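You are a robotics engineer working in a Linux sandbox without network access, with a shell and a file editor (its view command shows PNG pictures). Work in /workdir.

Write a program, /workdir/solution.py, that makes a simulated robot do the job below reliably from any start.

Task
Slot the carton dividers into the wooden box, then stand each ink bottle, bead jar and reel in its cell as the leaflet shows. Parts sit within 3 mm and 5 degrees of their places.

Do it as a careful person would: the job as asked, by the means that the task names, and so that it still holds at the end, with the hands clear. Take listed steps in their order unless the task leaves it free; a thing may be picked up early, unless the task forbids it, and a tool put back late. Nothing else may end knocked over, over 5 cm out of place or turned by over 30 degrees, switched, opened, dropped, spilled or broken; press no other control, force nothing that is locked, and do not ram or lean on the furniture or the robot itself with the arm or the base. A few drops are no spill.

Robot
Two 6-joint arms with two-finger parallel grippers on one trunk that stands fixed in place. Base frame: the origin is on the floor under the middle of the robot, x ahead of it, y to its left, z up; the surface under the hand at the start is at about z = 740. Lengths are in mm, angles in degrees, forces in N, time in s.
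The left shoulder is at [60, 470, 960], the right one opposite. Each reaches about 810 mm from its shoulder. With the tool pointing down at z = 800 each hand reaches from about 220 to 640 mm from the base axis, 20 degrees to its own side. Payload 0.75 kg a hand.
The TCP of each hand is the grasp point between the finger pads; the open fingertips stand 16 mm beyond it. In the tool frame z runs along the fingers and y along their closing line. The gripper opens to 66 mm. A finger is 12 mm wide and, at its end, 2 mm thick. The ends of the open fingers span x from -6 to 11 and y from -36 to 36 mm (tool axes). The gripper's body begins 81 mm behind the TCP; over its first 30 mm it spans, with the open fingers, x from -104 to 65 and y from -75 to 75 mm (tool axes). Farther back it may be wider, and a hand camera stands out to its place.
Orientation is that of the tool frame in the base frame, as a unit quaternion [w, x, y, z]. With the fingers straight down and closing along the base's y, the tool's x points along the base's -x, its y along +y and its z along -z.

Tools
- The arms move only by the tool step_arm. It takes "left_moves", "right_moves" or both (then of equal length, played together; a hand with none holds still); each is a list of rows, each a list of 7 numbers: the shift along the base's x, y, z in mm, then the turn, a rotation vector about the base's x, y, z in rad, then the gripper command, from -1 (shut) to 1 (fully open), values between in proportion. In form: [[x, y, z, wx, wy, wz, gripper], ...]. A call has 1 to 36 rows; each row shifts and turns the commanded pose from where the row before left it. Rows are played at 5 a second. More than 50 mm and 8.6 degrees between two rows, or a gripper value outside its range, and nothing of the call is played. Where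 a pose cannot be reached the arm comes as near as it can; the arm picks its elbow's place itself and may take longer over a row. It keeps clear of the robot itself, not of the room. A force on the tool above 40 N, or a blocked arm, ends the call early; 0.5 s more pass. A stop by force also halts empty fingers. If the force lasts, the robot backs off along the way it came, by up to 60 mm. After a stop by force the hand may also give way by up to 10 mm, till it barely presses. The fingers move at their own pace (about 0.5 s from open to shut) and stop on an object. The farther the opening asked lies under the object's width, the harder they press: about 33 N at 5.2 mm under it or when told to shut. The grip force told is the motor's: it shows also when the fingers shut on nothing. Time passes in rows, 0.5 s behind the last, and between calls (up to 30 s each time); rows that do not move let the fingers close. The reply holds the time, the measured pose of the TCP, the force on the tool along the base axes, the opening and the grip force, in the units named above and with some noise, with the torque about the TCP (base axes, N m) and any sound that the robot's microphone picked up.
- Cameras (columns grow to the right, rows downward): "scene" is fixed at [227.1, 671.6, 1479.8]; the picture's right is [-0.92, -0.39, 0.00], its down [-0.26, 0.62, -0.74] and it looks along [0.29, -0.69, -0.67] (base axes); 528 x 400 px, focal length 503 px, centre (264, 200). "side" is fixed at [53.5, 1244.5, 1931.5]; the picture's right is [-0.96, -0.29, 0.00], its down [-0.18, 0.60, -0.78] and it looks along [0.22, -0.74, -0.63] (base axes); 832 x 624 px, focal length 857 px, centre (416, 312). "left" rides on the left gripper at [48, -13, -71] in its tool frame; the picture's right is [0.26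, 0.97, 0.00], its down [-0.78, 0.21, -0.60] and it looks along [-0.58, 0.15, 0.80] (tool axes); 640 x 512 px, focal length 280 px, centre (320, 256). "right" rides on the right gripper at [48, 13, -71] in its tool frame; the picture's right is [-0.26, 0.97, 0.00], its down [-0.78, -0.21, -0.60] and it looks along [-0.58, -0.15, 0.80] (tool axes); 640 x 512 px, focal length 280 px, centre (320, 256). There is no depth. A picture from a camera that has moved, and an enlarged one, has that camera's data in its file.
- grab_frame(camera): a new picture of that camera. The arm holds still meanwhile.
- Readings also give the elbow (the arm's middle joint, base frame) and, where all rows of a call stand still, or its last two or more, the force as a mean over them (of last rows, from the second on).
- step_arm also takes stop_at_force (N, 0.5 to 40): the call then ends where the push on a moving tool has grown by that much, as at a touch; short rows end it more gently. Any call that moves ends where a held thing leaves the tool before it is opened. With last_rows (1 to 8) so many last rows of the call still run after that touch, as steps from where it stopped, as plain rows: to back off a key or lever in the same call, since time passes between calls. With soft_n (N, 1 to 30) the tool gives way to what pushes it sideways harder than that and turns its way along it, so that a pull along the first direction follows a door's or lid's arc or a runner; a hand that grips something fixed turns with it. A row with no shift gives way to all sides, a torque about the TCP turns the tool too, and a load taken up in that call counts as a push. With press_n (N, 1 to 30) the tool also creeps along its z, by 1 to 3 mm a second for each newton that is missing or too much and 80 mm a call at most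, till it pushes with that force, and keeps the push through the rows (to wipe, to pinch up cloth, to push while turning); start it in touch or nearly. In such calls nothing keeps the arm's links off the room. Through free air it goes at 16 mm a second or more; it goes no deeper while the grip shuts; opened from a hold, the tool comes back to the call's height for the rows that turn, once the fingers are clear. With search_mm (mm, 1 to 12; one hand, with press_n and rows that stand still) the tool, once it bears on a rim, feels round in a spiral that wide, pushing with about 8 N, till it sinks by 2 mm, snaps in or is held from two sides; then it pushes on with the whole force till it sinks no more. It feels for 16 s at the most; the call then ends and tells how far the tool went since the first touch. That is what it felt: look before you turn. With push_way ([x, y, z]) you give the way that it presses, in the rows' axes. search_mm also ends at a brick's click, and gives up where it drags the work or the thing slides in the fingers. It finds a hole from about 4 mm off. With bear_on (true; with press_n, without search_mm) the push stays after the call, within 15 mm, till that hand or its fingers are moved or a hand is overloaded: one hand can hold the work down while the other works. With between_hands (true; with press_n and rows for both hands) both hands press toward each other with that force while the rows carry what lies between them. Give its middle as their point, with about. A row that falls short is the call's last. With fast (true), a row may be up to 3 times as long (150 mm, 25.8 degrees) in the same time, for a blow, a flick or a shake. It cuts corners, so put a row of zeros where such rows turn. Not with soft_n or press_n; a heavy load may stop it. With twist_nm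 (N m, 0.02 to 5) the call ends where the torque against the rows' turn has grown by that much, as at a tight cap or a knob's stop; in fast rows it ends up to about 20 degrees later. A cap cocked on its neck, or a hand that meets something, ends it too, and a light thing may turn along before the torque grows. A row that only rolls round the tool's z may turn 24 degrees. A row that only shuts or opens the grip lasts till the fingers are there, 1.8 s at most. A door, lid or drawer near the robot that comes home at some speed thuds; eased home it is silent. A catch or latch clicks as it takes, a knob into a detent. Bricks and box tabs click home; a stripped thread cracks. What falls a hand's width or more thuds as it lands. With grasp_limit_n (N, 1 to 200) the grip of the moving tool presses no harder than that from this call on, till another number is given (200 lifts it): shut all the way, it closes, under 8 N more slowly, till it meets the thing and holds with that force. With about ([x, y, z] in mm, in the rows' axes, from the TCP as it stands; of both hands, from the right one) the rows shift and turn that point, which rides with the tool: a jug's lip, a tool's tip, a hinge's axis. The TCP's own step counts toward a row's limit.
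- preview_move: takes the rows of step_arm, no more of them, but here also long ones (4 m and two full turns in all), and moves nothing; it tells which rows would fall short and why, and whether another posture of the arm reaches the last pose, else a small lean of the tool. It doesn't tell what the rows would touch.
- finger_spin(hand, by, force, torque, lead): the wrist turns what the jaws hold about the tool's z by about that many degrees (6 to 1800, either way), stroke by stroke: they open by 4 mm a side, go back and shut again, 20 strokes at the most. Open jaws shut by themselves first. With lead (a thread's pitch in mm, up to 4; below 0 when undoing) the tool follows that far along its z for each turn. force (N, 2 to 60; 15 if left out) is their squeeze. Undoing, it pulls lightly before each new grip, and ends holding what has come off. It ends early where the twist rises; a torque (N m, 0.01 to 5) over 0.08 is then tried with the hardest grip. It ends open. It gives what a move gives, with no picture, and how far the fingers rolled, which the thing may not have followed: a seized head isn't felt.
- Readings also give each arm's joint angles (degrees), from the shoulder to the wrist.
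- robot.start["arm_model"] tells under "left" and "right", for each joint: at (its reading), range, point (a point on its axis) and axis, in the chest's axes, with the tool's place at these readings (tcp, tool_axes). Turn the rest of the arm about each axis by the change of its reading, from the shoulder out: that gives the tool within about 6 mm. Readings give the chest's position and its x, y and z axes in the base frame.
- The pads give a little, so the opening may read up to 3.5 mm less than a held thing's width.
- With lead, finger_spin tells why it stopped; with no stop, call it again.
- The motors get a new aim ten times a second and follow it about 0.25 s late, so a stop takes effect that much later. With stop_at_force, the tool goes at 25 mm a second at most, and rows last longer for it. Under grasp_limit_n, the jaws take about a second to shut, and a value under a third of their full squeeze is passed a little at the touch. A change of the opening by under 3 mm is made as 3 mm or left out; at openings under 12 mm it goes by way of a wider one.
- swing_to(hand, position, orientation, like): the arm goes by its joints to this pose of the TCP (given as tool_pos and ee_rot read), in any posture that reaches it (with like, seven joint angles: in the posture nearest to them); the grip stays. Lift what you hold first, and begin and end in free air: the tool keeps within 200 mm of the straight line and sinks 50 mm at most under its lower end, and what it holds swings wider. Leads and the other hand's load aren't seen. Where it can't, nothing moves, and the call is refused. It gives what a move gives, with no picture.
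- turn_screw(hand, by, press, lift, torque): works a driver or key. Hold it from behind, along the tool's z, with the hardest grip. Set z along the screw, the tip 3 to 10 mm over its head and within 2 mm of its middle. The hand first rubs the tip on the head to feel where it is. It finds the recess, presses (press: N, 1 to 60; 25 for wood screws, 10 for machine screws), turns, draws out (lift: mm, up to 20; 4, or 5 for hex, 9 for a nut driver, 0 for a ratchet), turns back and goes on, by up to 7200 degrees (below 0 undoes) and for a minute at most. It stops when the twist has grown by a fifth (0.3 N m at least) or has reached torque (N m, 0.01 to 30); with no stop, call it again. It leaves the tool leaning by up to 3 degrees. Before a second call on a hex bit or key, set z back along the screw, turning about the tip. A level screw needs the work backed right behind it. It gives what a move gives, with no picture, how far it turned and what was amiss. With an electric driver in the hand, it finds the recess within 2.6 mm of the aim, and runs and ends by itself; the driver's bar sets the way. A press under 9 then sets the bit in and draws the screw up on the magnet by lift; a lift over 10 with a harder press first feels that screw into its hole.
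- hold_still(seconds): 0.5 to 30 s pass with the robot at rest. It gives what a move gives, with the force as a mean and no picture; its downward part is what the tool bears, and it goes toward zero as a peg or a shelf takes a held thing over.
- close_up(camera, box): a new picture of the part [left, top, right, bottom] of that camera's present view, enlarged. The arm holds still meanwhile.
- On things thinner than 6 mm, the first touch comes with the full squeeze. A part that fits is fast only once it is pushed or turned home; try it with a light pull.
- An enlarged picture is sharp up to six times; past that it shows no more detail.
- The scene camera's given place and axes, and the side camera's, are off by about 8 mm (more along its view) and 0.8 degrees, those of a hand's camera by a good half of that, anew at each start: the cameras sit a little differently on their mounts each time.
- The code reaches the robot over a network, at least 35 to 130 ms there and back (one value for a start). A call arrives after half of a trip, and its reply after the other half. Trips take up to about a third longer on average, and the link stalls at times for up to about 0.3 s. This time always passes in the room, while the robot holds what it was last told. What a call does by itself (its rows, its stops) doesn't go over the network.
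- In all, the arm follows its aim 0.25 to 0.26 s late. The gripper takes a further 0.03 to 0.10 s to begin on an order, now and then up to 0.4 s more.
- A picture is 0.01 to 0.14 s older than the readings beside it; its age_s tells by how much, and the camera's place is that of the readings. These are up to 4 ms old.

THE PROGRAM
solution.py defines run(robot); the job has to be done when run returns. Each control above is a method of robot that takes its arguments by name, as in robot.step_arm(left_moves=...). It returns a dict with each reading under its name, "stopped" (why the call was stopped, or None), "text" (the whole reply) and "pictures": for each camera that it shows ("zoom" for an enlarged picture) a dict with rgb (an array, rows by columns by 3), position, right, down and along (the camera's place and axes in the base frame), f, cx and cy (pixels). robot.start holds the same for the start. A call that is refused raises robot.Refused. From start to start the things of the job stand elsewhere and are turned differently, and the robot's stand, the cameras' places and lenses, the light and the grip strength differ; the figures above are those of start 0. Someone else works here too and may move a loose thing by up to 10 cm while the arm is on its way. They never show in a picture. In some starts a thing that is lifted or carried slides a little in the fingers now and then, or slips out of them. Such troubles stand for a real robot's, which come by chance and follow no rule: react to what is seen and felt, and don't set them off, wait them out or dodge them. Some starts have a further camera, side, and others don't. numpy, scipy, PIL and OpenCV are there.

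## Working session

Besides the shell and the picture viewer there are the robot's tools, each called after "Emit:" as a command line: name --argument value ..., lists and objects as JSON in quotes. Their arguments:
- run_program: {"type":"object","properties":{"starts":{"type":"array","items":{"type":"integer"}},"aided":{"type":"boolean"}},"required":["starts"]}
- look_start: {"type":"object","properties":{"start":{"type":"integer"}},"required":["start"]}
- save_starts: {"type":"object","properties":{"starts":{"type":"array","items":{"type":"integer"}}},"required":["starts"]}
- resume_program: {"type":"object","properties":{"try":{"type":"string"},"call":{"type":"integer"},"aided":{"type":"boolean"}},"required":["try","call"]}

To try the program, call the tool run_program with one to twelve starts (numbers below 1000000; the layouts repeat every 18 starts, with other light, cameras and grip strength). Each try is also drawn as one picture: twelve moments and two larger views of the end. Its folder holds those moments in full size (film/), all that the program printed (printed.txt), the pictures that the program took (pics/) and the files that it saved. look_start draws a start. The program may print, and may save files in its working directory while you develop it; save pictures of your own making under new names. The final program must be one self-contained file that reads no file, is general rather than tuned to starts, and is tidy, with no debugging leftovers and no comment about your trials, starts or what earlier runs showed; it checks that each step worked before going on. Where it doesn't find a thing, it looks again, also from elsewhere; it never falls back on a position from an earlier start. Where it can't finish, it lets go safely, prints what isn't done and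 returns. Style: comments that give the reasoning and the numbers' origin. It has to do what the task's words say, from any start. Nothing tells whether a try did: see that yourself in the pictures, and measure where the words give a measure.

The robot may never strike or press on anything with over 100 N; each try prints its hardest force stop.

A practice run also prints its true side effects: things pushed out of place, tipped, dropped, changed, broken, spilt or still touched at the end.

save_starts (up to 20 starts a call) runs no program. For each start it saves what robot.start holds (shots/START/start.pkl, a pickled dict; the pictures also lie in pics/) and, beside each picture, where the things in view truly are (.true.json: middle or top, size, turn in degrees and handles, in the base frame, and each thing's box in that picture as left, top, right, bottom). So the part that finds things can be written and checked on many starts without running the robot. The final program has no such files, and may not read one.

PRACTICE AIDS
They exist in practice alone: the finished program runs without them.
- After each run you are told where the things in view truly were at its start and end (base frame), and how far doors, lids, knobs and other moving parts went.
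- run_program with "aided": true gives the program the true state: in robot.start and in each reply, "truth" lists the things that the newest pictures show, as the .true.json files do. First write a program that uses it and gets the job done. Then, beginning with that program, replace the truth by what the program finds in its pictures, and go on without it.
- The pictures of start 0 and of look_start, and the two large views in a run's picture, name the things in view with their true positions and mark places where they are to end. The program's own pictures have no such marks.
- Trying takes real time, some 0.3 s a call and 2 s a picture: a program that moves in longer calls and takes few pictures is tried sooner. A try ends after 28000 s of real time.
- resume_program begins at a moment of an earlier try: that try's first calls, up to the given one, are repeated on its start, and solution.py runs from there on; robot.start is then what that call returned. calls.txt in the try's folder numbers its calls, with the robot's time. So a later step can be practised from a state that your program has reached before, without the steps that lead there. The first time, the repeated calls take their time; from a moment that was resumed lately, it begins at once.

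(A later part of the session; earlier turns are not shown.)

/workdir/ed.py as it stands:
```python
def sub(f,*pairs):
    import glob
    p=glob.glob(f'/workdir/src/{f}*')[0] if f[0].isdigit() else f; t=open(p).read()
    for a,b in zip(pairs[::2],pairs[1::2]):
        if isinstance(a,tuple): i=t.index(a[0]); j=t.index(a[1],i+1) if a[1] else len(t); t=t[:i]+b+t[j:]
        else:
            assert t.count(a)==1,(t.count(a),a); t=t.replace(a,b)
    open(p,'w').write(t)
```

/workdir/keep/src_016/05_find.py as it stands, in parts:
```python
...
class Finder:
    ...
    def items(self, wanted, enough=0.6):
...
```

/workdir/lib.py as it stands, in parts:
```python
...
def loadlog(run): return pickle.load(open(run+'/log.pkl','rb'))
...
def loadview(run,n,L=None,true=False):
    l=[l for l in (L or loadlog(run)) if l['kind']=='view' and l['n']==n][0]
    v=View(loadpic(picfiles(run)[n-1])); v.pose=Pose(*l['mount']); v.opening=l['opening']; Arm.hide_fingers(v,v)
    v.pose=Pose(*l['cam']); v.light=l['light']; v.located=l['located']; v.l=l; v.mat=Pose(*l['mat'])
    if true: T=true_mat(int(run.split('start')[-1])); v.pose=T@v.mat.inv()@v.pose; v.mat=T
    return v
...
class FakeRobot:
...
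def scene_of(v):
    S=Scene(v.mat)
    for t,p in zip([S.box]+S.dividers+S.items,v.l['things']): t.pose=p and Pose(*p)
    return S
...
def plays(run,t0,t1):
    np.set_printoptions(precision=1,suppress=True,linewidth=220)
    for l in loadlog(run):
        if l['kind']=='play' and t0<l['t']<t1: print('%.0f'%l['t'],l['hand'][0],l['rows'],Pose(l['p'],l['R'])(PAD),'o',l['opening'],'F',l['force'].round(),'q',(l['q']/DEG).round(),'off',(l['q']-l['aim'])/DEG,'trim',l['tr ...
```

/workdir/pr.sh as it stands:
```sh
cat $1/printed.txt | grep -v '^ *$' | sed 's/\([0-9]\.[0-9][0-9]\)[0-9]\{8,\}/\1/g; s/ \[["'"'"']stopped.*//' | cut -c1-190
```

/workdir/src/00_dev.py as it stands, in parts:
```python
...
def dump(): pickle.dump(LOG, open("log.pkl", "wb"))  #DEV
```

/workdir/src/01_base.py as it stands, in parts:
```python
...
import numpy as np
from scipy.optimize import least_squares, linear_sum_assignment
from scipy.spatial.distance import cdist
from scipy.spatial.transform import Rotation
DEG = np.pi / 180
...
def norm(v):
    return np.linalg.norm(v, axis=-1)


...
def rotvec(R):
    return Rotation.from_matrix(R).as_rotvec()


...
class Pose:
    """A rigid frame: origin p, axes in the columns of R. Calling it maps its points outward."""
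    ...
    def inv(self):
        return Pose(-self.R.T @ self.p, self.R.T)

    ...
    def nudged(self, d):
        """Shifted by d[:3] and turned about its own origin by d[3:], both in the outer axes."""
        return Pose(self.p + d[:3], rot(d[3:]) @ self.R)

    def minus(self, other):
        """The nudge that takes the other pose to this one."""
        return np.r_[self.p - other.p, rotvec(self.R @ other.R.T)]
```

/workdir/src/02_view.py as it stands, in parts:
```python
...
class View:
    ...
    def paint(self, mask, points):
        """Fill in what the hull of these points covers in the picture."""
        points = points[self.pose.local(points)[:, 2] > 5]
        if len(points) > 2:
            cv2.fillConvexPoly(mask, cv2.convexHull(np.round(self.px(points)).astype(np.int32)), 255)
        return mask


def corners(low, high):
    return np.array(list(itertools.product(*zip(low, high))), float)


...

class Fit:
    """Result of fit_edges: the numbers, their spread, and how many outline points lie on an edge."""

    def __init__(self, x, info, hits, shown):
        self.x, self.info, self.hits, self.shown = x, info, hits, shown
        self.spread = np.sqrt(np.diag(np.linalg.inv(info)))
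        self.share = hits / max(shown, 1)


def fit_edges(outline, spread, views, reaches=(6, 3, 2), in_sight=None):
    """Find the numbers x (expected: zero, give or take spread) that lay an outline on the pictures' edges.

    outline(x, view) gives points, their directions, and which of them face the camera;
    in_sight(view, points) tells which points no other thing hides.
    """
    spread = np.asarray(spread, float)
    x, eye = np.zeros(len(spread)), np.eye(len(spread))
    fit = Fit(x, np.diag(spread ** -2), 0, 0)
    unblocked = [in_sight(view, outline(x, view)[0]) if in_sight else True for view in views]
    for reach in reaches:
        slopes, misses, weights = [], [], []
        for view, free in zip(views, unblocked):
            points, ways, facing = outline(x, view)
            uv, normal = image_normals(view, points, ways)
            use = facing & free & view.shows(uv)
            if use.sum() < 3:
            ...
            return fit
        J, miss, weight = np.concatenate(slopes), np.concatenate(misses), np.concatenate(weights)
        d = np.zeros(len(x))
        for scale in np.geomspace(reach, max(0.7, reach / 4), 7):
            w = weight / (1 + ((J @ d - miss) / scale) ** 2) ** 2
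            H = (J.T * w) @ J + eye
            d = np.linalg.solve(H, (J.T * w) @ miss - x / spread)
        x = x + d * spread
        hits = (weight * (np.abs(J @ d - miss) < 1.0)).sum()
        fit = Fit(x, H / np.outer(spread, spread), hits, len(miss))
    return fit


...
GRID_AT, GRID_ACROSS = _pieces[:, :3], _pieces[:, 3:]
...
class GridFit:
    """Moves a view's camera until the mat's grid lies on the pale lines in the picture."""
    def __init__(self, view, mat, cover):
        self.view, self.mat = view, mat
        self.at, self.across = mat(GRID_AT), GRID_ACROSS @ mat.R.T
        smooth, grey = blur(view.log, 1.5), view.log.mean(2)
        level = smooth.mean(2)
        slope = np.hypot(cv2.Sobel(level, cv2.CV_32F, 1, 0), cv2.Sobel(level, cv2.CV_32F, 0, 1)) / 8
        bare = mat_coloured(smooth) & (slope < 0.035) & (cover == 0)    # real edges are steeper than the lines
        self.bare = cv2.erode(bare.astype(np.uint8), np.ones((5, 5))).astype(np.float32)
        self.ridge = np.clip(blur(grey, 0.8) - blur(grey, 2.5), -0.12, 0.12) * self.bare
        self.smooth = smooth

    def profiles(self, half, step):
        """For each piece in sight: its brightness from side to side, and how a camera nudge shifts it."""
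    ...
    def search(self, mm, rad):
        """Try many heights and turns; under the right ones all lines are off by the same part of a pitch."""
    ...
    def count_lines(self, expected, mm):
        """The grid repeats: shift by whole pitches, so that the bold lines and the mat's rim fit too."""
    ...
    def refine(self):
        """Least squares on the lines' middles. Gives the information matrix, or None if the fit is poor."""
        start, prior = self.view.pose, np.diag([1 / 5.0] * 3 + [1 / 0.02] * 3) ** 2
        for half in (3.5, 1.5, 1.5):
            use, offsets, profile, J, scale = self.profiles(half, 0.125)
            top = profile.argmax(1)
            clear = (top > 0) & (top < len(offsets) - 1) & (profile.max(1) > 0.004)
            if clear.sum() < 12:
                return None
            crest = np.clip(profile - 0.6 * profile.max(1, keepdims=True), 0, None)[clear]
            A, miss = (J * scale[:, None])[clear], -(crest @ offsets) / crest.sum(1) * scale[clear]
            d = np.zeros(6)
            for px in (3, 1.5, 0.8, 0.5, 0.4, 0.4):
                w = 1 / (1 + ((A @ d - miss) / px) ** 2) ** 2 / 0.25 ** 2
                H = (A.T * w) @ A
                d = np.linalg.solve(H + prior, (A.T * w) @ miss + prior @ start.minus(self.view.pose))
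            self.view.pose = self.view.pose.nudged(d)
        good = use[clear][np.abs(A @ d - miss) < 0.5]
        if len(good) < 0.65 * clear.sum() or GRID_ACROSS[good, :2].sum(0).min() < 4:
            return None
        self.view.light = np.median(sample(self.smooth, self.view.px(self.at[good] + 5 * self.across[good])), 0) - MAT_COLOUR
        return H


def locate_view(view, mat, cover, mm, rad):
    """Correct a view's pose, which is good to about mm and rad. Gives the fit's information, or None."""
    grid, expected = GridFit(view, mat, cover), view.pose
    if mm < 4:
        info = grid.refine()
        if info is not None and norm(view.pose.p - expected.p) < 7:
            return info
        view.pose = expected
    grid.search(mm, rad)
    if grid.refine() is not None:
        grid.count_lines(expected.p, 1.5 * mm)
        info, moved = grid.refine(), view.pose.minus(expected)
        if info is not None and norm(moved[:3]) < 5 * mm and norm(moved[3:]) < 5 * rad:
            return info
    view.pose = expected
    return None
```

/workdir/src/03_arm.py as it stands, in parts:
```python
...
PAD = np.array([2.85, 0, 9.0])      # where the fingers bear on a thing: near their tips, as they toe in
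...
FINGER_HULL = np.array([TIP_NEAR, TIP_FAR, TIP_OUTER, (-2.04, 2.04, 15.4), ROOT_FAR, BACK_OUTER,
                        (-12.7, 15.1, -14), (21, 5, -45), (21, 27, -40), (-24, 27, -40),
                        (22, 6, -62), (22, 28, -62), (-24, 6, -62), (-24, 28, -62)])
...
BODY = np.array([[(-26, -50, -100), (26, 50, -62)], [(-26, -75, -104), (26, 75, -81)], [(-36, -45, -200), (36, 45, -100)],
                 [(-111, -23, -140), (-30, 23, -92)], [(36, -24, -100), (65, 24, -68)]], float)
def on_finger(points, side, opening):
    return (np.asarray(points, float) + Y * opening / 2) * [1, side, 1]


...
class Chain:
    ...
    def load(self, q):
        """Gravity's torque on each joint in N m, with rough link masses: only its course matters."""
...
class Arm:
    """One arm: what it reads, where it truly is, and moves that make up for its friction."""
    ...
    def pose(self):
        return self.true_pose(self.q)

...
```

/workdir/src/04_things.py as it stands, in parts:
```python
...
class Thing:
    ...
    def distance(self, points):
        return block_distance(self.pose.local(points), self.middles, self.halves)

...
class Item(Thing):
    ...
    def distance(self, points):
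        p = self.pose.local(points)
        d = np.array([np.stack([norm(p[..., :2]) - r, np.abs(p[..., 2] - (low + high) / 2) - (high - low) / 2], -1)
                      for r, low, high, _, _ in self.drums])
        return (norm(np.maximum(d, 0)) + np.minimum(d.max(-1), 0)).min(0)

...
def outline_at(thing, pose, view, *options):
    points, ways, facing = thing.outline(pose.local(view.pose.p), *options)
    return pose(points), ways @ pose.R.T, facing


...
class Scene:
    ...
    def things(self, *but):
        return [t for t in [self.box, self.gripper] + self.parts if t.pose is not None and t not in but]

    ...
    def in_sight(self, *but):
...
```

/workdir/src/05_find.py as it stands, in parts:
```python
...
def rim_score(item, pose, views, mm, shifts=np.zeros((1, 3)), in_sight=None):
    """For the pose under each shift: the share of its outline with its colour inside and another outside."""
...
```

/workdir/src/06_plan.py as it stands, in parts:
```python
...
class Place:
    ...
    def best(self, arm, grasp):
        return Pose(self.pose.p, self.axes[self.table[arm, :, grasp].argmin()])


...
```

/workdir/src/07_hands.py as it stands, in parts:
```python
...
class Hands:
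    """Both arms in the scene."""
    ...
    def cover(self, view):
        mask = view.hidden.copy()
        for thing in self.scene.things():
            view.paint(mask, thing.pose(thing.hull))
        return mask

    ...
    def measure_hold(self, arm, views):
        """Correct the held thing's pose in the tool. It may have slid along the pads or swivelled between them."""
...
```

View /workdir/pics/m.png

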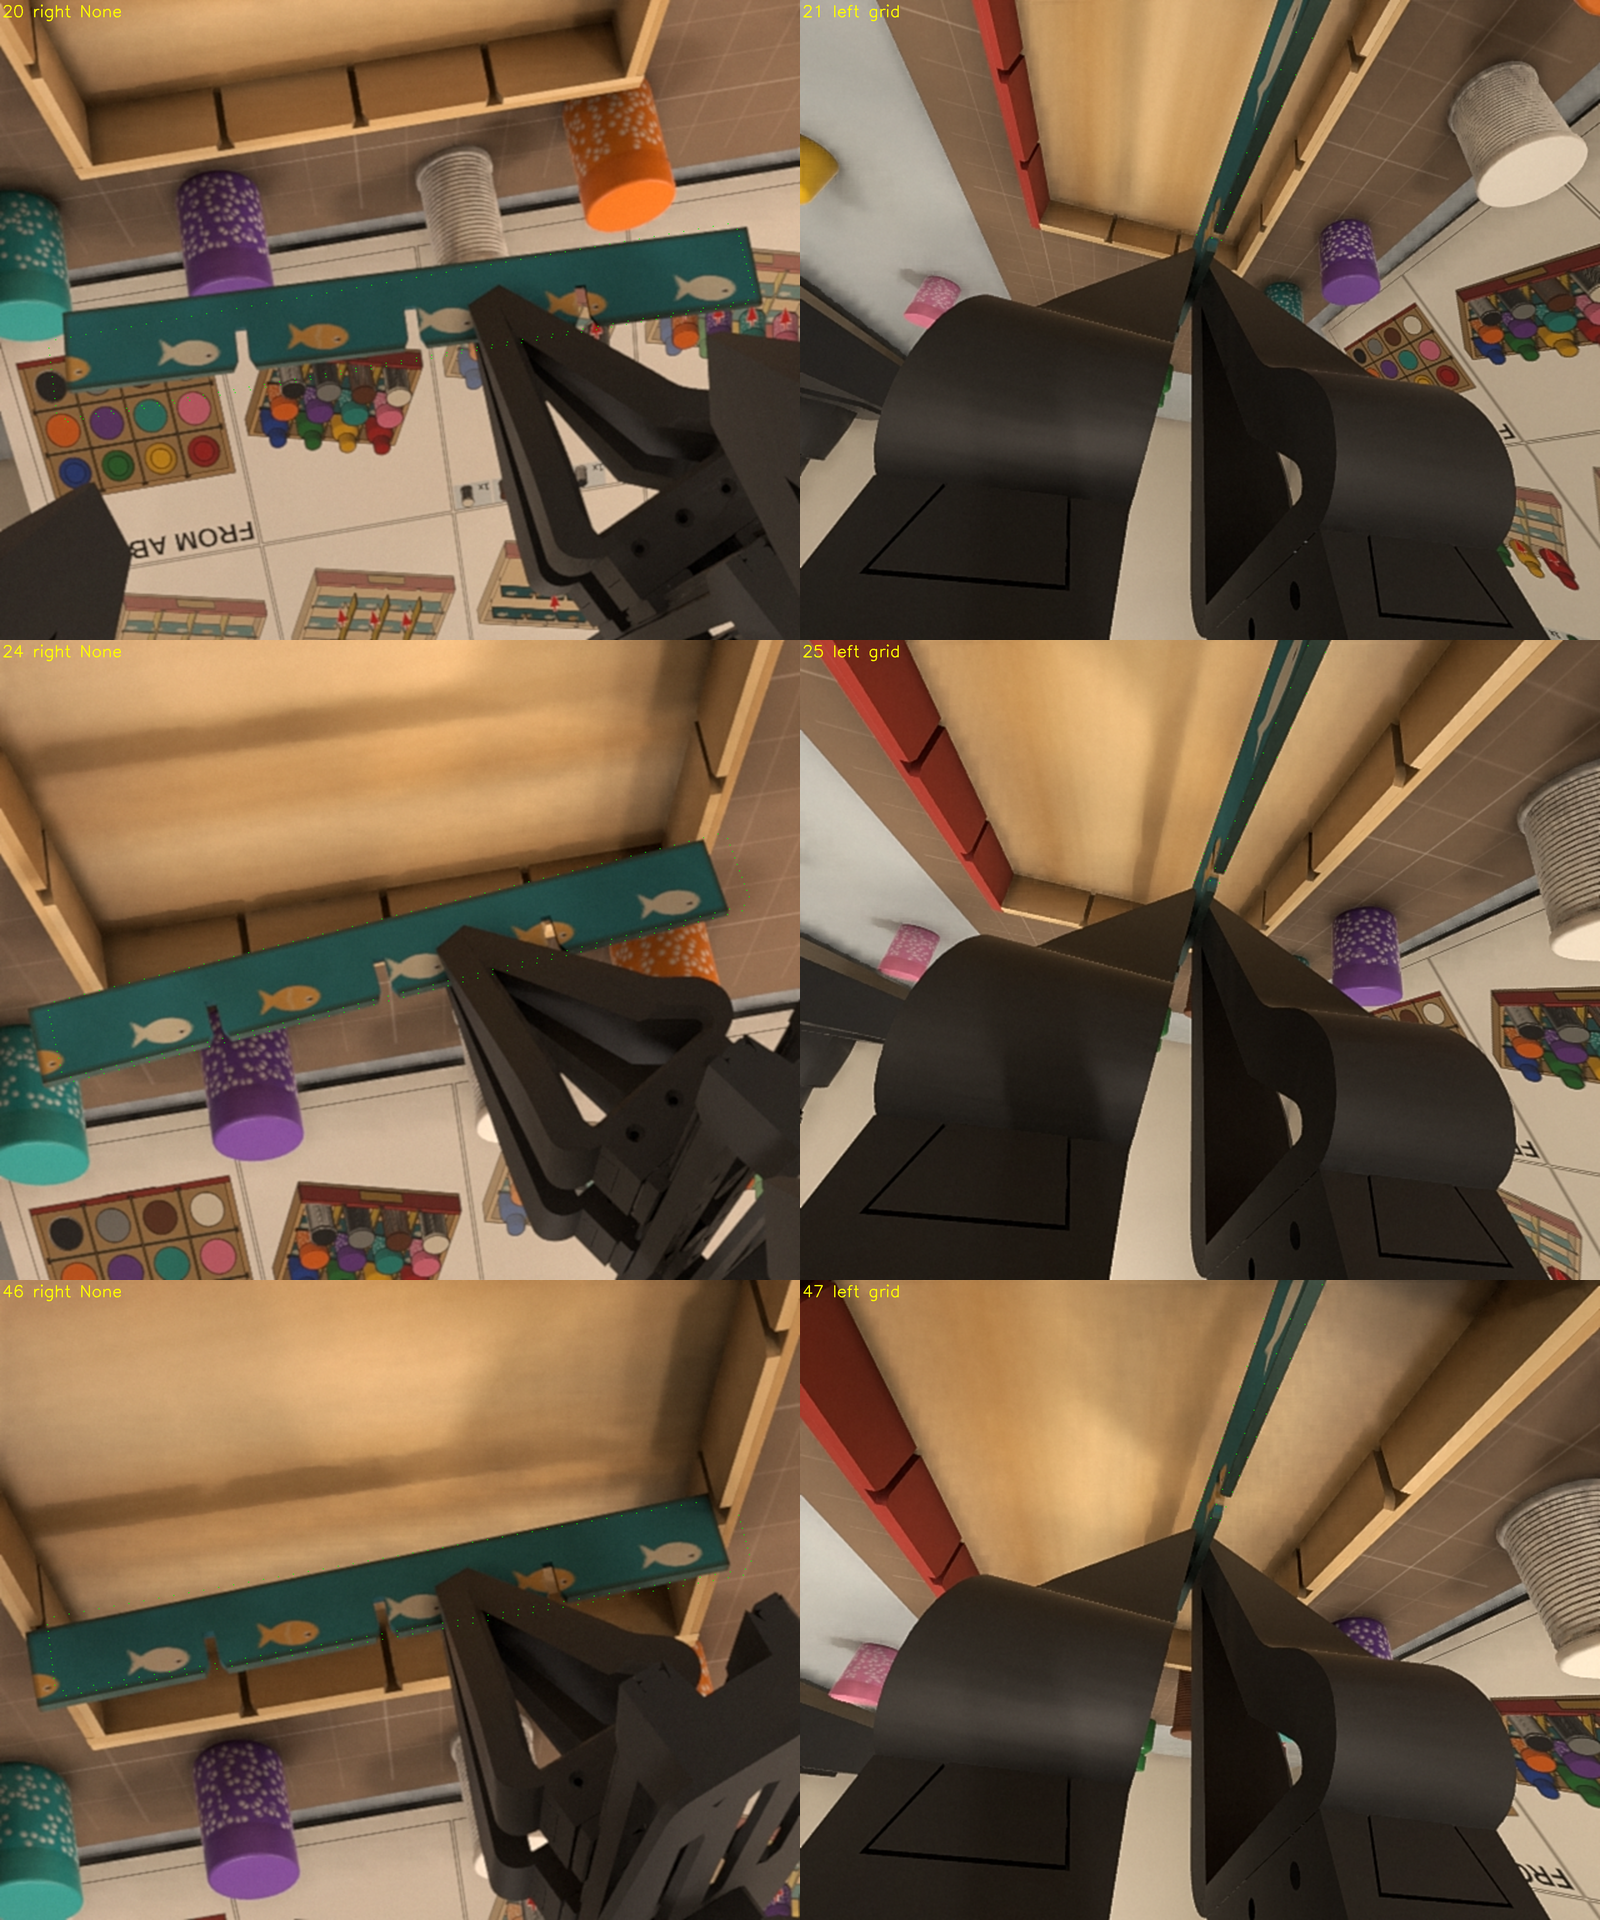

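```bash
cd /workdir; ./py - <<'E'
from lib import *
run='runs/018_start100'; L=loadlog(run)
for l in L:
    if l['kind']=='view' and 17<=l['n']<=29 and not l.get('zoom'): print(l['n'],l['hand'],l['by'],l['moved']*[1,1,1,57.3,57.3,57.3])
v=loadview(run,21,L); S=scene_of(v); H=Hands(FakeRobot(100),S)
for d in (0,-1):
    v=loadview(run,21,L); v.pose=v.pose.nudged(d*v.l['moved']); p0=v.pose
    G=GridFit(v,S.mat,H.cover(v)); info=G.refine(); use,_,prof,_,_=G.profiles(1.5,.125)
    print(d,v.pose.minus(p0)*[1,1,1,57.3,57.3,57.3], None if info is None else np.sqrt(np.diag(np.linalg.inv(info)))*[1,1,1,57.3,57.3,57.3],len(use),GRID_ACROSS[use][prof.max(1)>.004].sum(0))
plays(run,240,256)
E
sh pr.sh runs/018_start100 | sed -n '/^24[0-9]\//,/^265/p' | cut -c1-170 | tail -14;  sh pr.sh runs/018_start100 | sed -n '/^2063/,/^2124/p' | cut -c1-170 | head -14; grep -m1 'passed its limit' runs/018_start100/printed.txt
```

```text
17 left grid [ 0.81  0.87 -0.23  0.26 -0.04  0.15]
18 left grid [ 0.23  0.67 -0.05  0.06  0.    0.11]
19 right grid [ 0.44  0.79 -0.34  0.09 -0.12 -0.15]
21 left grid [ 1.14 -6.03 -1.52  0.24 -0.07 -0.03]
23 left grid [ 0.41  7.81  1.09  0.13 -0.02  0.04]
25 left grid [ 0.72  1.42 -0.44  0.17 -0.05  0.04]
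27 left grid [-0.63 -0.02 -0.24  0.11 -0.09  0.31]
29 left grid [ 0.14 -0.1   0.05  0.05 -0.03 -0.11]
0 [ 0.37 -0.72  0.54  0.2   0.12  0.01] [0.46 0.25 0.24 0.08 0.11 0.04] 80 [31.  5.  0.]
-1 [ 1.27 -6.69 -1.01  0.43 -0.01 -0.  ] [0.45 0.25 0.24 0.08 0.1  0.04] 81 [31.  5.  0.]
240 l 2 [547.7 101.2 807.5] o 1.2 F [13. -9. -2.] q [-34.  60.  38. -12.  74.  60.] off [-0.3  3.5 -1.7  0.3  0.9 -0.2] trim [-0.   1.  -1.4]
242 l 1 [548.1 102.7 802.6] o 1.2 F [ 3. -3.  1.] q [-34.  60.  39. -12.  73.  61.] off [-0.2  1.3 -0.6  0.2  0.2 -0. ] trim [-0.   1.  -1.4]
243 l 4 [544.6 104.4 786.4] o 1.2 F [-12.   8.   1.] q [-34.  61.  40. -12.  72.  61.] off [ 0.3  1.4 -0.1  0.2  0.6 -0.2] trim [ 0.   0.9 -1. ]
246 l 8 [548.7 103.5 787.1] o 1.2 F [-12.   9.   2.] q [-35.  65.  32.  -8.  78.  59.] off [ 0.4  1.1 -0.3 -0.4  0.5  0.2] trim [ 0.   0.9 -1. ]
248 l 4 [548.3 104.3 803.1] o 1.2 F [-4.  3. -2.] q [-35.  64.  30.  -8.  81.  58.] off [-0.   3.1 -1.   0.3  0.9  0.1] trim [ 0.   0.9 -1. ]
250 l 8 [549.9 104.5 893.7] o 1.2 F [-13.  10.   1.] q [-35.  61.  18.  -8.  92.  57.] off [-0.2  0.6 -1.   0.2  1.  -0.1] trim [-0.   1.  -1.5]
251 l 8 [547.  111.5 873.1] o 1.2 F [10. -6. -0.] q [-35.  62.  20.  -8.  93.  58.] off [-24.1  29.5 -53.4  -1.7  23.6 -25.6] trim [ 0.   0.5 -1.7]
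254 l 8 [567.1 361.7 871.7] o 1.2 F [10. -2. -1.] q [-10.  35.  72.  -6.  69.  83.] off [ 0.2  1.9 -0.  -0.2 -0.3  0.2] trim [ 0.   0.4 -0.4]
240/208 p95   ends [[2.63 -1.26 30.51] [1.89 -0.35 46.88]] [12.6 -9.0 -2.2]
243/212 p97   refit box True [0.04 -0.08 0.0] 0.93 216
243/212 p97   hold long divider 1.02 1.02 [8.38 -0.01 0.43] [-0.13 -21.26 -0.16] opening 1.2
243/212 p97   ends [[-2.26 -2.74 10.47] [-2.81 -1.86 24.65]] [-11.5 8.2 0.7]
246/215 p99   refit box True [0.05 0.17 -0.0] 0.93 219
246/215 p99   hold long divider 1.01 1.01 [8.44 0.12 0.54] [0.05 -23.45 0.06] opening 1.2
246/215 p99   ends [[-3.01 -0.19 13.19] [-3.21 -0.31 21.91]] [-11.6 9.2 2.2]
While bringing the long divider: the divider does not go into its grooves.
No way to move the long divider just now.
   !! [251.1, 218]
While emptying the left hand: the left arm was stopped: stopped in row 1 (left hand): the force on the tool passed its limit at 40 N (the readings are from after the stop
254/221 p100   hold long divider 0.78 0.78 [8.44 -0.06 0.49] [0.03 -23.7 -0.14] opening 1.2
259/223 p101   hold long divider 0.96 0.96 [8.44 -0.03 0.45] [-0.01 -24.01 -0.14] opening 1.2
265/227 p102   refit long divider True [-0.36 -0.0 0.0] 0.82 66
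2063/1558 p628 long divider L45f x-21 h17>445,-4(28.0)
2073/1569 p634   refit box True [-0.02 0.13 -0.0] 0.94 258
2073/1569 p634   hold long divider 0.95 0.95 [1.14 -0.0 -0.26] [-0.33 0.01 -0.07] opening 1.2
2083/1575 p637   hold long divider 0.97 0.97 [1.37 0.02 0.41] [-0.39 0.02 -0.2] opening 1.2
2088/1579 p637   at grasp [-0.12 0.55 1.61 1.05 -0.06 -0.12]
2090/1580 p637   shut 2.0 1.2 26.8
2124/1596 p641   refit box True [0.02 -0.13 -0.0] 0.93 324
   !! [251.1, 218] ['stopped in row 1 (left hand): the force on the tool passed its limit at 40 N (the readings are from after the stop); the commanded pose is now the measured one']
```

```bash
cd /workdir; cat > exp/t28.py <<'E'
from lib import *
# support of grid fits against the size of the correction
rows=[]
for run in sys.argv[2:]:
    L=loadlog(run); V=[l for l in L if l['kind']=='view' and not l.get('zoom')]; s=int(run.split('start')[-1])
    for i,l in enumerate(V):
        if l['n']>16 and l['by']=='grid' and (norm(l['moved'][:3])>2.5 or l['n']%7==0):
            v=loadview(run,l['n'],L); S=scene_of(v); mask=v.hidden.copy()
            for t in S.things(): v.paint(mask,t.pose(t.hull))
            G=GridFit(v,S.mat,mask); G.refine(); use,off,prof,_,sc=G.profiles(1.5,.125); top=prof.argmax(1)
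            good=(prof.max(1)>.004)&(np.abs(off[top]*sc)<.6); cnt=GRID_ACROSS[use[good],:2].sum(0); al=GRID_ACROSS[use,:2].sum(0)
            lines=[len(set(GRID_AT[use[good]][GRID_ACROSS[use[good],a]>0,a])) for a in (0,1)]
            nxt=next((k for k in V[i+1:] if k['hand']==l['hand']),l)
            rows.append((s,l['n'],*l['moved'][:3],*cnt,*al,*lines,*nxt['moved'][:3],norm(nxt['p']-l['p'])))
pickle.dump(rows,open(sys.argv[1],'wb'))
E
(./py exp/t28.py /tmp/a.pkl runs/018_start10[0-5] &  ./py exp/t28.py /tmp/b.pkl runs/018_start10[6-9] runs/018_start11?; wait); ./py - <<'E'
from lib import *
np.set_printoptions(precision=1,suppress=True,linewidth=200,threshold=100000)
R=np.array(pickle.load(open('/tmp/a.pkl','rb'))+pickle.load(open('/tmp/b.pkl','rb'))); m=norm(R[:,2:5]); c=R[:,5:7].min(1)
s=R[:,1]%7==0; print(len(R),s.sum(),'count pct',np.percentile(c[s],[1,3,10,25,50]),'moved pct',np.percentile(m[s],[50,90,97,99]))
print(R[(m>3.5)&(c<14)]); print((m>4).sum(),(m>5).sum(),(m>6).sum()); print(R[m>5.5][:25])
import collections
print(collections.Counter(l['by'] for r in glob.glob('runs/018*') for l in loadlog(r) if l['kind']=='view' and not l.get('zoom')))
E
```

```text
363 340 count pct [ 5.   6.  13.  23.  44.5] moved pct [0.5 1.2 1.7 2.3]
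[[100.   21.    1.1  -6.   -1.5  31.    4.   31.   49.    8.    4.    0.4   7.8   1.1   8. ]
 [103.   73.    1.1  -0.7  -4.5   5.    6.    5.    6.    5.    5.   -1.    0.9   4.5  73.6]
 [110.   40.    2.5  -0.    2.6   9.   10.    9.   10.    3.    4.   -0.7  -0.   -0.6   7.5]
 [111.  105.    4.2  -1.   -0.6   4.   10.    6.   11.    3.    6.   -3.6   2.    1.3  66.4]]
7 2 2
[[100.   21.    1.1  -6.   -1.5  31.    4.   31.   49.    8.    4.    0.4   7.8   1.1   8. ]
 [100.   23.    0.4   7.8   1.1  37.   47.   37.   48.    8.   13.    0.7   1.4  -0.4  58.5]]
Counter({'grid': 2486, '-': 37, 'box': 30})
```

```bash
cd /workdir; ./py - <<'E'
from lib import *
np.set_printoptions(precision=2,suppress=True,linewidth=200,threshold=100000)
R=np.array(pickle.load(open('/tmp/a.pkl','rb'))+pickle.load(open('/tmp/b.pkl','rb'))); r=(R[:,5:7]/R[:,7:9]).min(1)
print(np.sort(r)[:20])
E
grep -n "measure_hold" exp/*.py | head
```

```text
[0.08 0.67 0.67 0.7  0.75 0.75 0.83 0.84 0.84 0.85 0.86 0.86 0.87 0.88 0.88 0.88 0.88 0.88 0.89 0.89]
```

```bash
cd /workdir; python3 - <<'E'
from ed import sub
sub('01','from scipy.optimize import least_squares, linear_sum_assignment\n','from scipy.linalg import eigvalsh\nfrom scipy.optimize import least_squares\n')
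sub('02',('class Fit:','def fit_edges'),'''class Fit:
    """Result of fit_edges: the numbers, their spread, and how many outline points lie on an edge."""

    def __init__(self, x, info, slopes, on_edge):
        self.x, self.info, self.hits, self.shown = x, info, on_edge.sum(), len(on_edge)
        self.spread = np.sqrt(np.diag(np.linalg.inv(info)))
        self.share = self.hits / max(self.shown, 1)
        # The share among those points that pin down the worst-supported direction, such as a divider's two ends.
        slack = 10 * np.eye(len(x))
        self.weakest = eigvalsh((slopes.T * on_edge) @ slopes + slack, slopes.T @ slopes + slack)[0]


''','Fit(x, np.diag(spread ** -2), 0, 0)','Fit(x, np.diag(spread ** -2), eye[:0], x[:0])',
'''        hits = (weight * (np.abs(J @ d - miss) < 1.0)).sum()
        fit = Fit(x, H / np.outer(spread, spread), hits, len(miss))
''','''        fit = Fit(x, H / np.outer(spread, spread), J, weight * (np.abs(J @ d - miss) < 1.0))
''',
'''        self.smooth = smooth
''','''        self.smooth, self.pieces = smooth, 0
''',
'''        if len(good) < 0.65 * clear.sum() or GRID_ACROSS[good, :2].sum(0).min() < 4:
            return None
''','''        found, in_sight = GRID_ACROSS[good, :2].sum(0), GRID_ACROSS[use, :2].sum(0)
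        if len(good) < 0.65 * clear.sum() or np.any(found < np.maximum(4, 0.3 * in_sight)):
            return None
        self.pieces = len(good)
''',
('    grid, expected = GridFit','    view.pose = expected\n    return None'),'''    def plausible(times):
        """A few pieces of the grid may fit by chance, so they only count where they are about as expected."""
        moved = view.pose.minus(expected)
        return norm(moved[:3]) < min(times, grid.pieces / 18) * mm and norm(moved[3:]) < 5 * rad
    grid, expected = GridFit(view, mat, cover), view.pose
    if mm < 4:
        info = grid.refine()
        if info is not None and plausible(2.3):
            return info
        view.pose = expected
    grid.search(mm, rad)
    if grid.refine() is not None:
        grid.count_lines(expected.p, 1.5 * mm)
        info = grid.refine()
        if info is not None and plausible(5):
            return info
''')
E
grep -n linear_sum src/[0-9]*.py
cat > exp/t29.py <<'E'
from lib import *
# replay of measure_hold on logged views
class FA:
    hold_after=Arm.hold_after; hold=Arm.hold
def holds(run,every=1,shift=0):
    L=loadlog(run); V={l['n']:l for l in L if l['kind']=='view'}; k=0
    for n,l in V.items():
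        if l['held'] and not l.get('zoom'):
            k+=1
            if k%every: continue
            views=[loadview(run,m,L) for m in ([n-1,n] if V.get(n-1,{}).get('zoom') else [n])]; S=scene_of(views[-1]); a=FA(); a.pose=Pose(l['p'],l['R'])
            a.held=min((t for t in S.things() if t.name==l['held']),key=lambda t:t.distance(a.pose([PAD]))[0]); a.gripped=a.pose.inv()@a.held.pose; a.slid=np.zeros(6); a.opening=l['opening']
            if len(views)>1:
                for pts in [corners(*b) for b in BODY]+[on_finger(FINGER_HULL,s,a.opening) for s in (-1,1)]: views[0].paint(views[0].hidden,a.pose(pts))
            yield n,S,a,views
if __name__=='__main__':
    rows=[]
    for run in sys.argv[2:]:
        for n,S,a,views in holds(run):
            t=a.held; fit=fit_edges(lambda x,v:outline_at(t,a.pose@a.hold_after(x),v),t.PLAY,views,(8,4,2,2),S.in_sight(t))
            rows.append((int(run.split('start')[-1]),n,isinstance(t,Divider),len(views),fit.hits/(fit.shown+4)+rim_score(t,a.pose@a.hold_after(fit.x),views,1.5)[0]/4,fit.weakest))
    pickle.dump(rows,open(sys.argv[1],'wb'))
E
(./py exp/t29.py /tmp/a.pkl runs/018_start10[0-4] &  ./py exp/t29.py /tmp/b.pkl runs/018_start10[5-9] runs/018_start11?; wait); ./py - <<'E'
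from lib import *
np.set_printoptions(precision=2,suppress=True,linewidth=200,threshold=100000)
R=np.array(pickle.load(open('/tmp/a.pkl','rb'))+pickle.load(open('/tmp/b.pkl','rb')))
for d in (0,1):
    for nv in (1,2):
        k=(R[:,0]!=100)&(R[:,2]==d)&(R[:,3]==nv); print(d,nv,k.sum(),k.any() and (np.percentile(R[k,4],[0,1,5,25,50]),np.percentile(R[k,5],[0,1,3,5,10,25,50])))
print(R[(R[:,0]==100)&(R[:,1]<100),5])
print(R[(R[:,0]==100)&(R[:,1]>165)&(R[:,1]<230),5])
print(R[(R[:,0]!=100)&(R[:,2]==1)&(R[:,5]<.3)])
E
```

```text
0 1 66 (array([0.56, 0.68, 0.81, 0.94, 1.  ]), array([0.26, 0.34, 0.49, 0.59, 0.68, 0.78, 0.87]))
0 2 416 (array([0.37, 0.57, 0.74, 0.88, 0.95]), array([0.08, 0.16, 0.23, 0.39, 0.47, 0.55, 0.65]))
1 1 23 (array([0.79, 0.81, 0.86, 0.91, 1.03]), array([0.61, 0.63, 0.67, 0.7 , 0.72, 0.77, 0.89]))
1 2 390 (array([0.51, 0.84, 0.99, 1.08, 1.12]), array([0.13, 0.25, 0.3 , 0.47, 0.63, 0.78, 0.87]))
[0.19 0.13 0.07 0.15 0.18 0.07 0.2  0.09 0.17 0.19 0.16 0.07 0.14 0.2  0.11 0.08 0.19 0.16 0.1  0.19 0.16 0.14 0.14 0.14 0.07 0.19 0.13 0.19 0.1  0.2  0.16 0.09 0.19 0.15 0.09 0.2  0.29 0.12 0.22
 0.09]
[0.88 0.31 0.17 0.09 0.84 0.82 0.92 0.5  0.54 0.89 0.5  0.53 0.88 0.6  0.89 0.82 0.91 0.56 0.93 0.93 0.91 0.59 0.93 0.61 0.15 0.6  0.85 0.93 0.91 0.49]
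[[102.    60.     1.     2.     0.51   0.13]
 [102.   139.     1.     2.     1.02   0.27]
 [102.   141.     1.     2.     1.03   0.25]
 [102.   143.     1.     2.     1.     0.25]
 [102.   145.     1.     2.     1.04   0.27]
 [102.   147.     1.     2.     1.01   0.25]
 [102.   149.     1.     2.     1.01   0.29]
 [103.    73.     1.     2.     0.54   0.19]
 [103.    91.     1.     2.     1.08   0.21]
 [103.    93.     1.     2.     1.1    0.22]
 [106.    27.     1.     2.     0.74   0.25]
 [111.   105.     1.     2.     1.     0.28]]
```

```bash
cd /workdir; python3 - <<'E'
from ed import sub
sub('07','''+ colour / 4, start + fit.x
''','''+ colour / 4, start + fit.x, fit.weakest
''','if best[0] < 0.8:','if best[0] < 0.8 or best[2] < 0.35:','key=lambda found: found[0] - np.interp(','key=lambda found: found[0] + min(found[2], 0.6) / 3 - np.interp(',
'first, best[0], best[1][:3]','first, best[0], best[2], best[1][:3]')
E
./py - <<'E'
sys=__import__('sys'); sys.path.insert(0,'exp')
from t29 import *
R=np.array(pickle.load(open('/tmp/a.pkl','rb'))+pickle.load(open('/tmp/b.pkl','rb')))
R=R[(R[:,5]<.35)&((R[:,0]!=100)|(R[:,1]<32))]
for s in sorted(set(R[:,0].astype(int))):
    ns=set(R[R[:,0]==s,1]); 
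    for n,S,a,views in holds(f'runs/018_start{s}'):
        if n>max(ns): break
        if n in ns:
            H=Hands(FakeRobot(s),S); print(s,n,end=' '); H.measure_hold(a,views)
for s,n in ((100,21),(103,73),(111,105),(110,40),(100,23)):
    run=f'runs/018_start{s}'; v=loadview(run,n); S=scene_of(v); v.pose=p0=v.pose.nudged(-v.l['moved'])
    info=locate_view(v,S.mat,Hands(FakeRobot(s),S).cover(v),3,.01); print(s,n,info is not None,v.pose.minus(p0)*[1,1,1,57,57,57])
E
```

```text
100 21 0/0 p0   hold long divider 0.53 0.95 0.48 [7.67 -0.03 -3.03] [-0.27 2.72 -0.22] opening 1.2
100 23 0/0 p0   hold long divider 0.86 0.98 0.64 [-7.16 0.21 4.0] [0.1 -0.14 -0.18] opening 1.2
100 25 0/0 p0   hold long divider 0.93 1.05 0.71 [-6.61 0.15 3.33] [0.07 0.11 -0.24] opening 1.2
100 27 0/0 p0   hold long divider 1.0 1.08 0.4 [-5.52 0.02 2.49] [-0.07 0.25 -0.1] opening 1.2
100 29 0/0 p0   hold long divider 1.02 1.15 0.88 [-5.79 0.22 2.86] [0.68 -1.82 0.14] opening 1.2
100 31 0/0 p0   hold long divider 0.96 1.1 0.82 [-5.63 0.16 3.42] [0.16 -0.27 -0.24] opening 1.1
101 176 0/0 p0   hold red bottle 0.9 0.95 0.64 [0.21 0.04 0.25] [0.13 -0.06 -0.11] opening 19.6
101 187 0/0 p0   hold blue bottle 0.49 1.05 0.81 [-2.66 -0.13 -0.23] [1.66 -0.93 0.46] opening 19.6
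102 60 0/0 p0   hold long divider 0.51 1.11 0.79 [0.04 -0.19 -0.79] [-0.28 3.09 -0.08] opening 1.4
102 139 0/0 p0   hold short divider 1.02 1.02 0.27 [-0.54 0.07 0.38] [0.22 0.21 0.17] opening 1.4
102 141 0/0 p0   hold short divider 1.03 1.03 0.25 [-0.05 0.0 0.24] [-0.02 -0.07 0.05] opening 1.4
102 143 0/0 p0   hold short divider 1.0 1.03 0.23 [-0.07 -0.04 -0.1] [0.29 -0.05 0.15] opening 1.4
102 145 0/0 p0   hold short divider 1.04 1.05 0.48 [0.68 -0.13 -0.53] [0.48 -0.17 0.25] opening 1.4
102 147 0/0 p0   hold short divider 1.01 1.01 0.25 [-0.26 -0.14 -0.19] [-0.23 -0.02 0.01] opening 1.4
102 149 0/0 p0   hold short divider 1.01 1.01 0.29 [0.1 -0.04 0.14] [0.09 -0.19 0.17] opening 1.4
103 73 0/0 p0   hold short divider 0.54 1.03 0.47 [0.16 -0.73 -6.37] [1.11 0.2 0.48] opening 1.1
103 91 0/0 p0   hold short divider 1.08 1.12 0.89 [1.41 -0.0 0.24] [-0.22 -0.01 0.12] opening 1.1
103 93 0/0 p0   hold short divider 1.1 1.11 0.84 [2.12 -0.09 0.45] [-0.19 0.07 -0.2] opening 1.1
103 95 0/0 p0   hold short divider 1.09 1.12 0.84 [1.39 0.01 0.24] [0.21 -0.02 0.02] opening 1.1
103 151 0/0 p0   hold teal jar 0.56 0.89 0.62 [-3.09 -0.34 -2.38] [-0.58 0.05 0.67] opening 32.3
103 233 0/0 p0   hold grey reel 0.78 1.1 0.88 [1.96 0.09 -0.47] [0.93 0.53 0.64] opening 28.6
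103 280 0/0 p0   hold red bottle 0.37 0.92 0.49 [3.17 0.5 0.31] [0.21 0.73 0.06] opening 19.4
104 125 0/0 p0   hold green bottle 0.58 0.9 0.74 [-2.31 -0.25 2.16] [0.26 0.48 0.22] opening 19.2
104 208 0/0 p0   hold brown reel 0.74 1.01 0.77 [-1.76 0.06 -0.41] [-0.58 -0.63 -0.42] opening 28.7
104 222 0/0 p0   hold grey reel 0.56 1.06 0.96 [-4.66 -0.06 -3.52] [-0.26 -1.1 0.44] opening 28.3
104 243 0/0 p0   hold white reel 0.93 0.93 0.22 [-0.09 -0.08 -0.32] [-0.04 0.1 0.03] opening 30.4
105 199 0/0 p0   hold orange jar 0.58 0.89 0.28 [2.01 -0.08 -0.58] [0.35 -0.4 -0.1] opening 32.5
105 212 0/0 p0   hold brown reel 0.71 1.06 0.75 [2.26 -0.13 -0.01] [-0.21 -0.06 0.17] opening 28.9
106 21 0/0 p0   hold long divider 0.64 0.97 0.71 [0.67 -0.03 0.17] [0.29 0.42 -0.66] opening 1.3
106 27 0/0 p0   hold long divider 0.74 1.04 0.84 [1.8 0.17 -3.43] [0.11 -1.29 0.05] opening 1.3
106 166 0/0 p0   hold red bottle 0.71 0.99 0.73 [1.65 0.82 -1.57] [1.26 2.68 0.61] opening 19.7
106 238 0/0 p0   hold grey reel 0.49 1.15 0.91 [2.5 0.05 0.91] [0.13 0.62 -0.03] opening 28.6
107 207 0/0 p0   hold orange jar 0.85 0.99 0.63 [2.26 0.16 -0.7] [-0.81 -0.03 -0.38] opening 32.2
108 168 0/0 p0   hold red bottle 0.62 1.01 0.61 [-2.06 0.11 -1.29] [-0.07 -0.55 0.07] opening 19.8
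108 262 0/0 p0   hold white reel 0.48 1.12 0.93 [3.13 -0.05 1.35] [0.21 0.15 -0.11] opening 28.4
109 140 0/0 p0   hold green bottle 0.84 0.95 0.5 [-0.44 -0.36 0.65] [-1.13 0.92 0.94] opening 19.5
109 188 0/0 p0   hold teal jar 0.61 0.98 0.56 [3.02 0.07 -1.09] [1.22 -0.56 -1.0] opening 32.0
109 226 0/0 p0   hold orange jar 0.68 0.96 0.52 [-1.86 -0.03 -0.77] [-2.34 -1.35 -1.07] opening 32.4
110 190 0/0 p0   hold purple jar 0.78 0.97 0.68 [2.52 0.13 0.05] [-0.02 -0.78 0.02] opening 32.5
111 105 0/0 p0   hold short divider 1.0 1.1 0.92 [0.74 0.04 -1.65] [0.25 0.19 0.3] opening 1.1
111 195 0/0 p0   hold blue bottle 0.73 0.9 0.57 [-1.91 -0.01 4.24] [0.27 1.98 0.11] opening 19.4
100 21 True [ 1.41  2.2  -1.02  0.43  0.02 -0.02]
103 73 False [0. 0. 0. 0. 0. 0.]
111 105 False [0. 0. 0. 0. 0. 0.]
110 40 False [0. 0. 0. 0. 0. 0.]
100 23 True [ 0.37  7.97  0.97  0.08 -0.04  0.04]
```

```bash
cd /workdir; for s in 103 105 107 111; do echo == $s; grep -v '^ *$' runs/018_start$s/printed.txt | grep -E -B7 'While.*slipped' | grep -E '!!|shut|at grasp| [LR][0-9]+f? x|hold' | cut -c1-150; done
```

```text
== 103
502/365 p157 purple jar R40f x0 h36>(1.5)
516/373 p159   at grasp [0.43 0.59 -0.88 0.21 -0.2 -0.06]
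517/374 p159   shut 34.0 32.3 33.5
   !! [520.1, 375] ['stopped in row 9 (right hand): the held thing left the tool; the commanded pose is now the measured one']
== 105
407/302 p130 red bottle R44 x0 h50>(3.5)
419/309 p132   at grasp [0.16 0.64 -0.37 0.08 -0.19 0.32]
420/310 p132   shut 20.6 19.5 29.9
   !! [423.1, 311] ['stopped in row 10 (right hand): the held thing left the tool; the commanded pose is now the measured one']
== 107
496/348 p142 red bottle R46 x0 h54>(4.6)
509/356 p144   at grasp [0.42 0.27 -1.36 0.12 -0.6 0.17]
510/357 p144   shut 20.6 19.3 33.3
   !! [513.0, 358] ['stopped in row 8 (right hand): the held thing left the tool; the commanded pose is now the measured one']
795/570 p224 grey reel R130 x0 h26>447,-178L(21.9)
811/576 p226   at grasp [0.48 -0.62 0.35 -0.04 -0.71 0.5]
813/577 p226   shut 32.0 28.4 33.3
   !! [823.8, 579] ['heard: thud', 'stopped in row 36 (right hand): the held thing left the tool; the commanded pose is now the measured one']
== 111
411/307 p134 yellow bottle R48f x0 h26>445,-170(10.1)
433/314 p136   at grasp [-0.16 -0.44 0.33 -0.35 -0.75 -0.33]
435/315 p136   shut 32.0 31.1 24.8
   !! [438.0, 316] ['stopped in row 11 (right hand): the held thing left the tool; the commanded pose is now the measured one']
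626/434 p175 red bottle R56 x0 h50>(3.7)
639/441 p177   at grasp [-0.46 0.69 -0.48 0.1 0.38 -0.18]
640/442 p177   shut 20.6 19.7 25.4
   !! [643.4, 443] ['stopped in row 9 (right hand): the held thing left the tool; the commanded pose is now the measured one']
909/611 p243 orange jar L40 x0 h43>(5.9)
923/619 p245   at grasp [-0.08 -0.22 1.56 0.07 0.25 0.26]
925/620 p245   shut 34.0 32.4 24.8
   !! [927.3, 621] ['stopped in row 8 (left hand): the held thing left the tool; the commanded pose is now the measured one']
```

```bash
cd /workdir; for s in 101 102 104 106 108 109 111; do echo == $s; sh pr.sh runs/018_start$s | grep -E 'box off' | cut -c1-150; done; ./py - <<'E'
from lib import *
for s in (106,102):
    L=loadlog(f'runs/018_start{s}'); o=[]; last=None
    for l in L:
        if l['kind']=='view' and l['things'][0] and not l.get('zoom'):
            B=Pose(*l['mat']).inv()@Pose(*l['things'][0]); v=np.r_[B.p[:2]-[-19.7,.25],rotvec(B.R)[2]/DEG]
            if last is None or np.abs((v-last)*[1,1,2]).max()>.7: o.append('%d:%s'%(l['n'],v.round(1))); last=v
    print(s,*o)
E
```

```text
== 101
456/320 p127   box off [-1.04 -0.42 -0.11 0.0 0.0 -0.19] [0.4 -0.72 -0.55 -0.25 0.9 -0.34]
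457/323 p129   box off [-0.95 -0.32 -0.1 0.0 0.0 -0.18] [0.88 0.63 -0.6 -0.02 0.87 0.03]
458/326 p131   box off [-1.0 -0.38 -0.09 0.0 0.0 -0.2] [0.25 0.22 -0.44 -0.25 0.72 -0.16]
460/329 p133   box off [-0.8 -0.25 -0.08 0.0 0.0 -0.26] [0.02 -0.41 -0.41 -0.63 0.86 -0.01]
461/332 p135   box off [-0.75 -0.25 -0.07 0.0 0.0 -0.25] [0.0 -0.43 -0.42 -0.47 0.88 0.07]
462/335 p137   box off [-0.78 -0.24 -0.06 0.0 0.0 -0.26] [-0.01 -0.46 -0.49 -0.51 0.95 0.03]
== 102
415/313 p139   box off [-4.75 -0.32 -0.23 0.0 0.0 -0.44] [0.99 0.06 -0.61 -0.14 1.18 -0.12]
416/316 p141   box off [-4.68 -0.29 -0.23 0.0 0.0 -0.63] [0.32 0.8 -1.07 -0.21 1.21 0.32]
417/319 p143   box off [-4.58 -0.32 -0.23 0.0 0.0 -0.58] [0.25 0.67 -0.71 -0.16 1.31 0.04]
418/322 p145   box off [-4.68 0.1 -0.23 0.0 0.0 -0.55] [0.61 -0.74 -0.86 -0.36 1.16 -0.01]
419/325 p147   box off [-4.69 0.17 -0.22 0.0 0.0 -0.5] [0.37 -0.47 -1.14 0.09 1.21 -0.09]
420/328 p149   box off [-4.62 0.12 -0.22 0.0 0.0 -0.57] [0.11 -0.45 -1.55 -0.09 1.2 -0.26]
== 104
280/197 p91   box off [-1.6 1.8 -0.17 0.0 0.0 -1.0] [1.32 -1.7 -1.15 0.43 0.21 0.38]
282/200 p93   box off [-0.14 0.1 -0.17 0.0 0.0 -0.95] [-0.24 0.23 -1.6 0.96 0.52 0.53]
283/203 p95   box off [-0.13 0.04 -0.17 0.0 0.0 -0.96] [-1.44 0.56 -1.53 1.01 0.53 0.25]
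284/206 p97   box off [-0.1 0.11 -0.17 0.0 0.0 -0.91] [-0.35 0.38 -1.45 1.13 0.01 -0.02]
285/209 p99   box off [-0.29 0.33 -0.17 0.0 0.0 -0.77] [-0.96 0.08 -1.38 1.0 -0.2 -0.11]
286/212 p101   box off [-0.53 0.55 -0.17 0.0 0.0 -0.56] [0.01 -0.29 -1.15 1.25 -0.24 -0.19]
== 106
448/314 p130   box off [-3.61 0.44 -0.14 0.0 0.0 -1.28] [2.46 -2.38 0.38 -0.42 0.46 -0.27]
449/317 p132   box off [-3.33 0.7 -0.15 0.0 0.0 -1.43] [2.05 -2.82 0.04 0.12 0.94 -0.4]
450/320 p134   box off [-3.3 0.72 -0.15 0.0 0.0 -1.41] [2.1 -2.82 0.62 -0.53 0.31 -0.38]
454/323 p136   box off [-3.28 0.65 -0.16 0.0 0.0 -1.42] [-0.69 -1.99 -0.32 -0.19 1.1 -0.16]
455/326 p138   box off [-3.27 0.67 -0.16 0.0 0.0 -1.35] [0.52 -2.03 -0.18 -0.46 1.13 -0.33]
456/329 p140   box off [-3.37 0.61 -0.16 0.0 0.0 -1.32] [-0.07 -2.15 0.22 -0.43 1.0 -0.6]
== 108
434/293 p124   box off [-1.83 -1.14 -0.15 0.0 0.0 -0.74] [1.06 1.32 -0.51 0.08 0.59 0.01]
436/296 p126   box off [-1.77 -1.11 -0.15 0.0 0.0 -0.69] [1.19 0.84 -0.72 -0.12 0.55 0.08]
436/299 p128   box off [-1.77 -1.09 -0.14 0.0 0.0 -0.66] [1.13 0.55 -1.13 -0.21 0.63 0.14]
438/302 p130   box off [-1.71 -1.07 -0.14 0.0 0.0 -0.78] [0.91 0.54 -1.36 -0.11 0.46 0.29]
439/305 p132   box off [-1.59 -1.11 -0.14 0.0 0.0 -0.77] [0.51 1.08 -1.9 0.28 0.86 -0.35]
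440/308 p134   box off [-1.55 -0.91 -0.14 0.0 0.0 -0.67] [0.53 0.41 -2.32 -0.01 0.65 -0.21]
== 109
296/230 p102   box off [-0.39 1.67 -0.16 0.0 0.0 -0.41] [-0.52 -1.5 -1.25 0.12 0.25 0.11]
297/233 p104   box off [-0.39 1.62 -0.16 0.0 0.0 -0.42] [-0.47 -1.42 0.25 0.35 0.31 0.06]
299/236 p106   box off [-0.34 1.57 -0.16 0.0 0.0 -0.46] [-0.47 -1.34 0.57 0.8 0.03 -0.11]
300/239 p108   box off [-0.34 1.54 -0.16 0.0 0.0 -0.45] [-0.46 -1.32 0.54 0.7 -0.12 0.02]
301/242 p110   box off [-0.31 1.48 -0.16 0.0 0.0 -0.42] [-0.39 -1.16 0.45 1.07 -0.38 -0.15]
302/245 p112   box off [-0.23 1.4 -0.16 0.0 0.0 -0.46] [-0.37 -1.02 0.58 1.23 -0.51 -0.21]
== 111
401/288 p122   box off [-0.62 -0.32 -0.14 0.0 0.0 -0.83] [0.41 0.77 -1.36 0.45 -0.1 0.49]
402/291 p124   box off [-0.67 -0.35 -0.14 0.0 0.0 -0.83] [0.63 1.09 -1.9 0.7 -0.2 0.17]
403/294 p126   box off [-0.78 -0.04 -0.14 0.0 0.0 -0.77] [0.2 0.18 -1.61 0.43 -0.22 0.3]
404/297 p128   box off [-0.91 0.06 -0.14 0.0 0.0 -0.71] [0.5 0.04 -1.74 0.86 -0.27 -0.1]
405/300 p130   box off [-0.87 0.16 -0.14 0.0 0.0 -0.7] [0.72 -0.23 -1.74 0.9 -0.47 0.05]
406/303 p132   box off [-0.96 0.18 -0.14 0.0 0.0 -0.64] [0.75 -0.48 -1.84 0.82 -0.5 0.02]
106 17:[-0.1 -0.   0. ] 56:[-0.6 -0.5 -0.4] 77:[-2.  -0.6 -0.7] 83:[-3.2 -0.7 -1. ] 107:[-3.9 -0.7 -1.1] 128:[-4.6 -0.6 -0.8] 132:[-3.7  0.3 -1.3] 143:[-3.4 -0.7 -1. ] 256:[-3.5 -1.5 -1.1] 262:[-3.4 -0.6 -1. ]
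102 17:[-0.1 -0.1 -0. ] 62:[-0.3  1.1  0. ] 64:[-0.9  1.8  0.3] 68:[-1.1  2.8  0.2] 94:[-1.7  2.2 -0.3] 97:[-1.9  1.4  0. ] 122:[-3.5  0.8  0.4] 137:[-4.3  1.   0.6] 141:[-4.8 -0.3 -0.4] 152:[-1.7  0.1 -0.5] 185:[-2.4  0.  -0.6] 215:[-1.7  0.3 -0.5]
```

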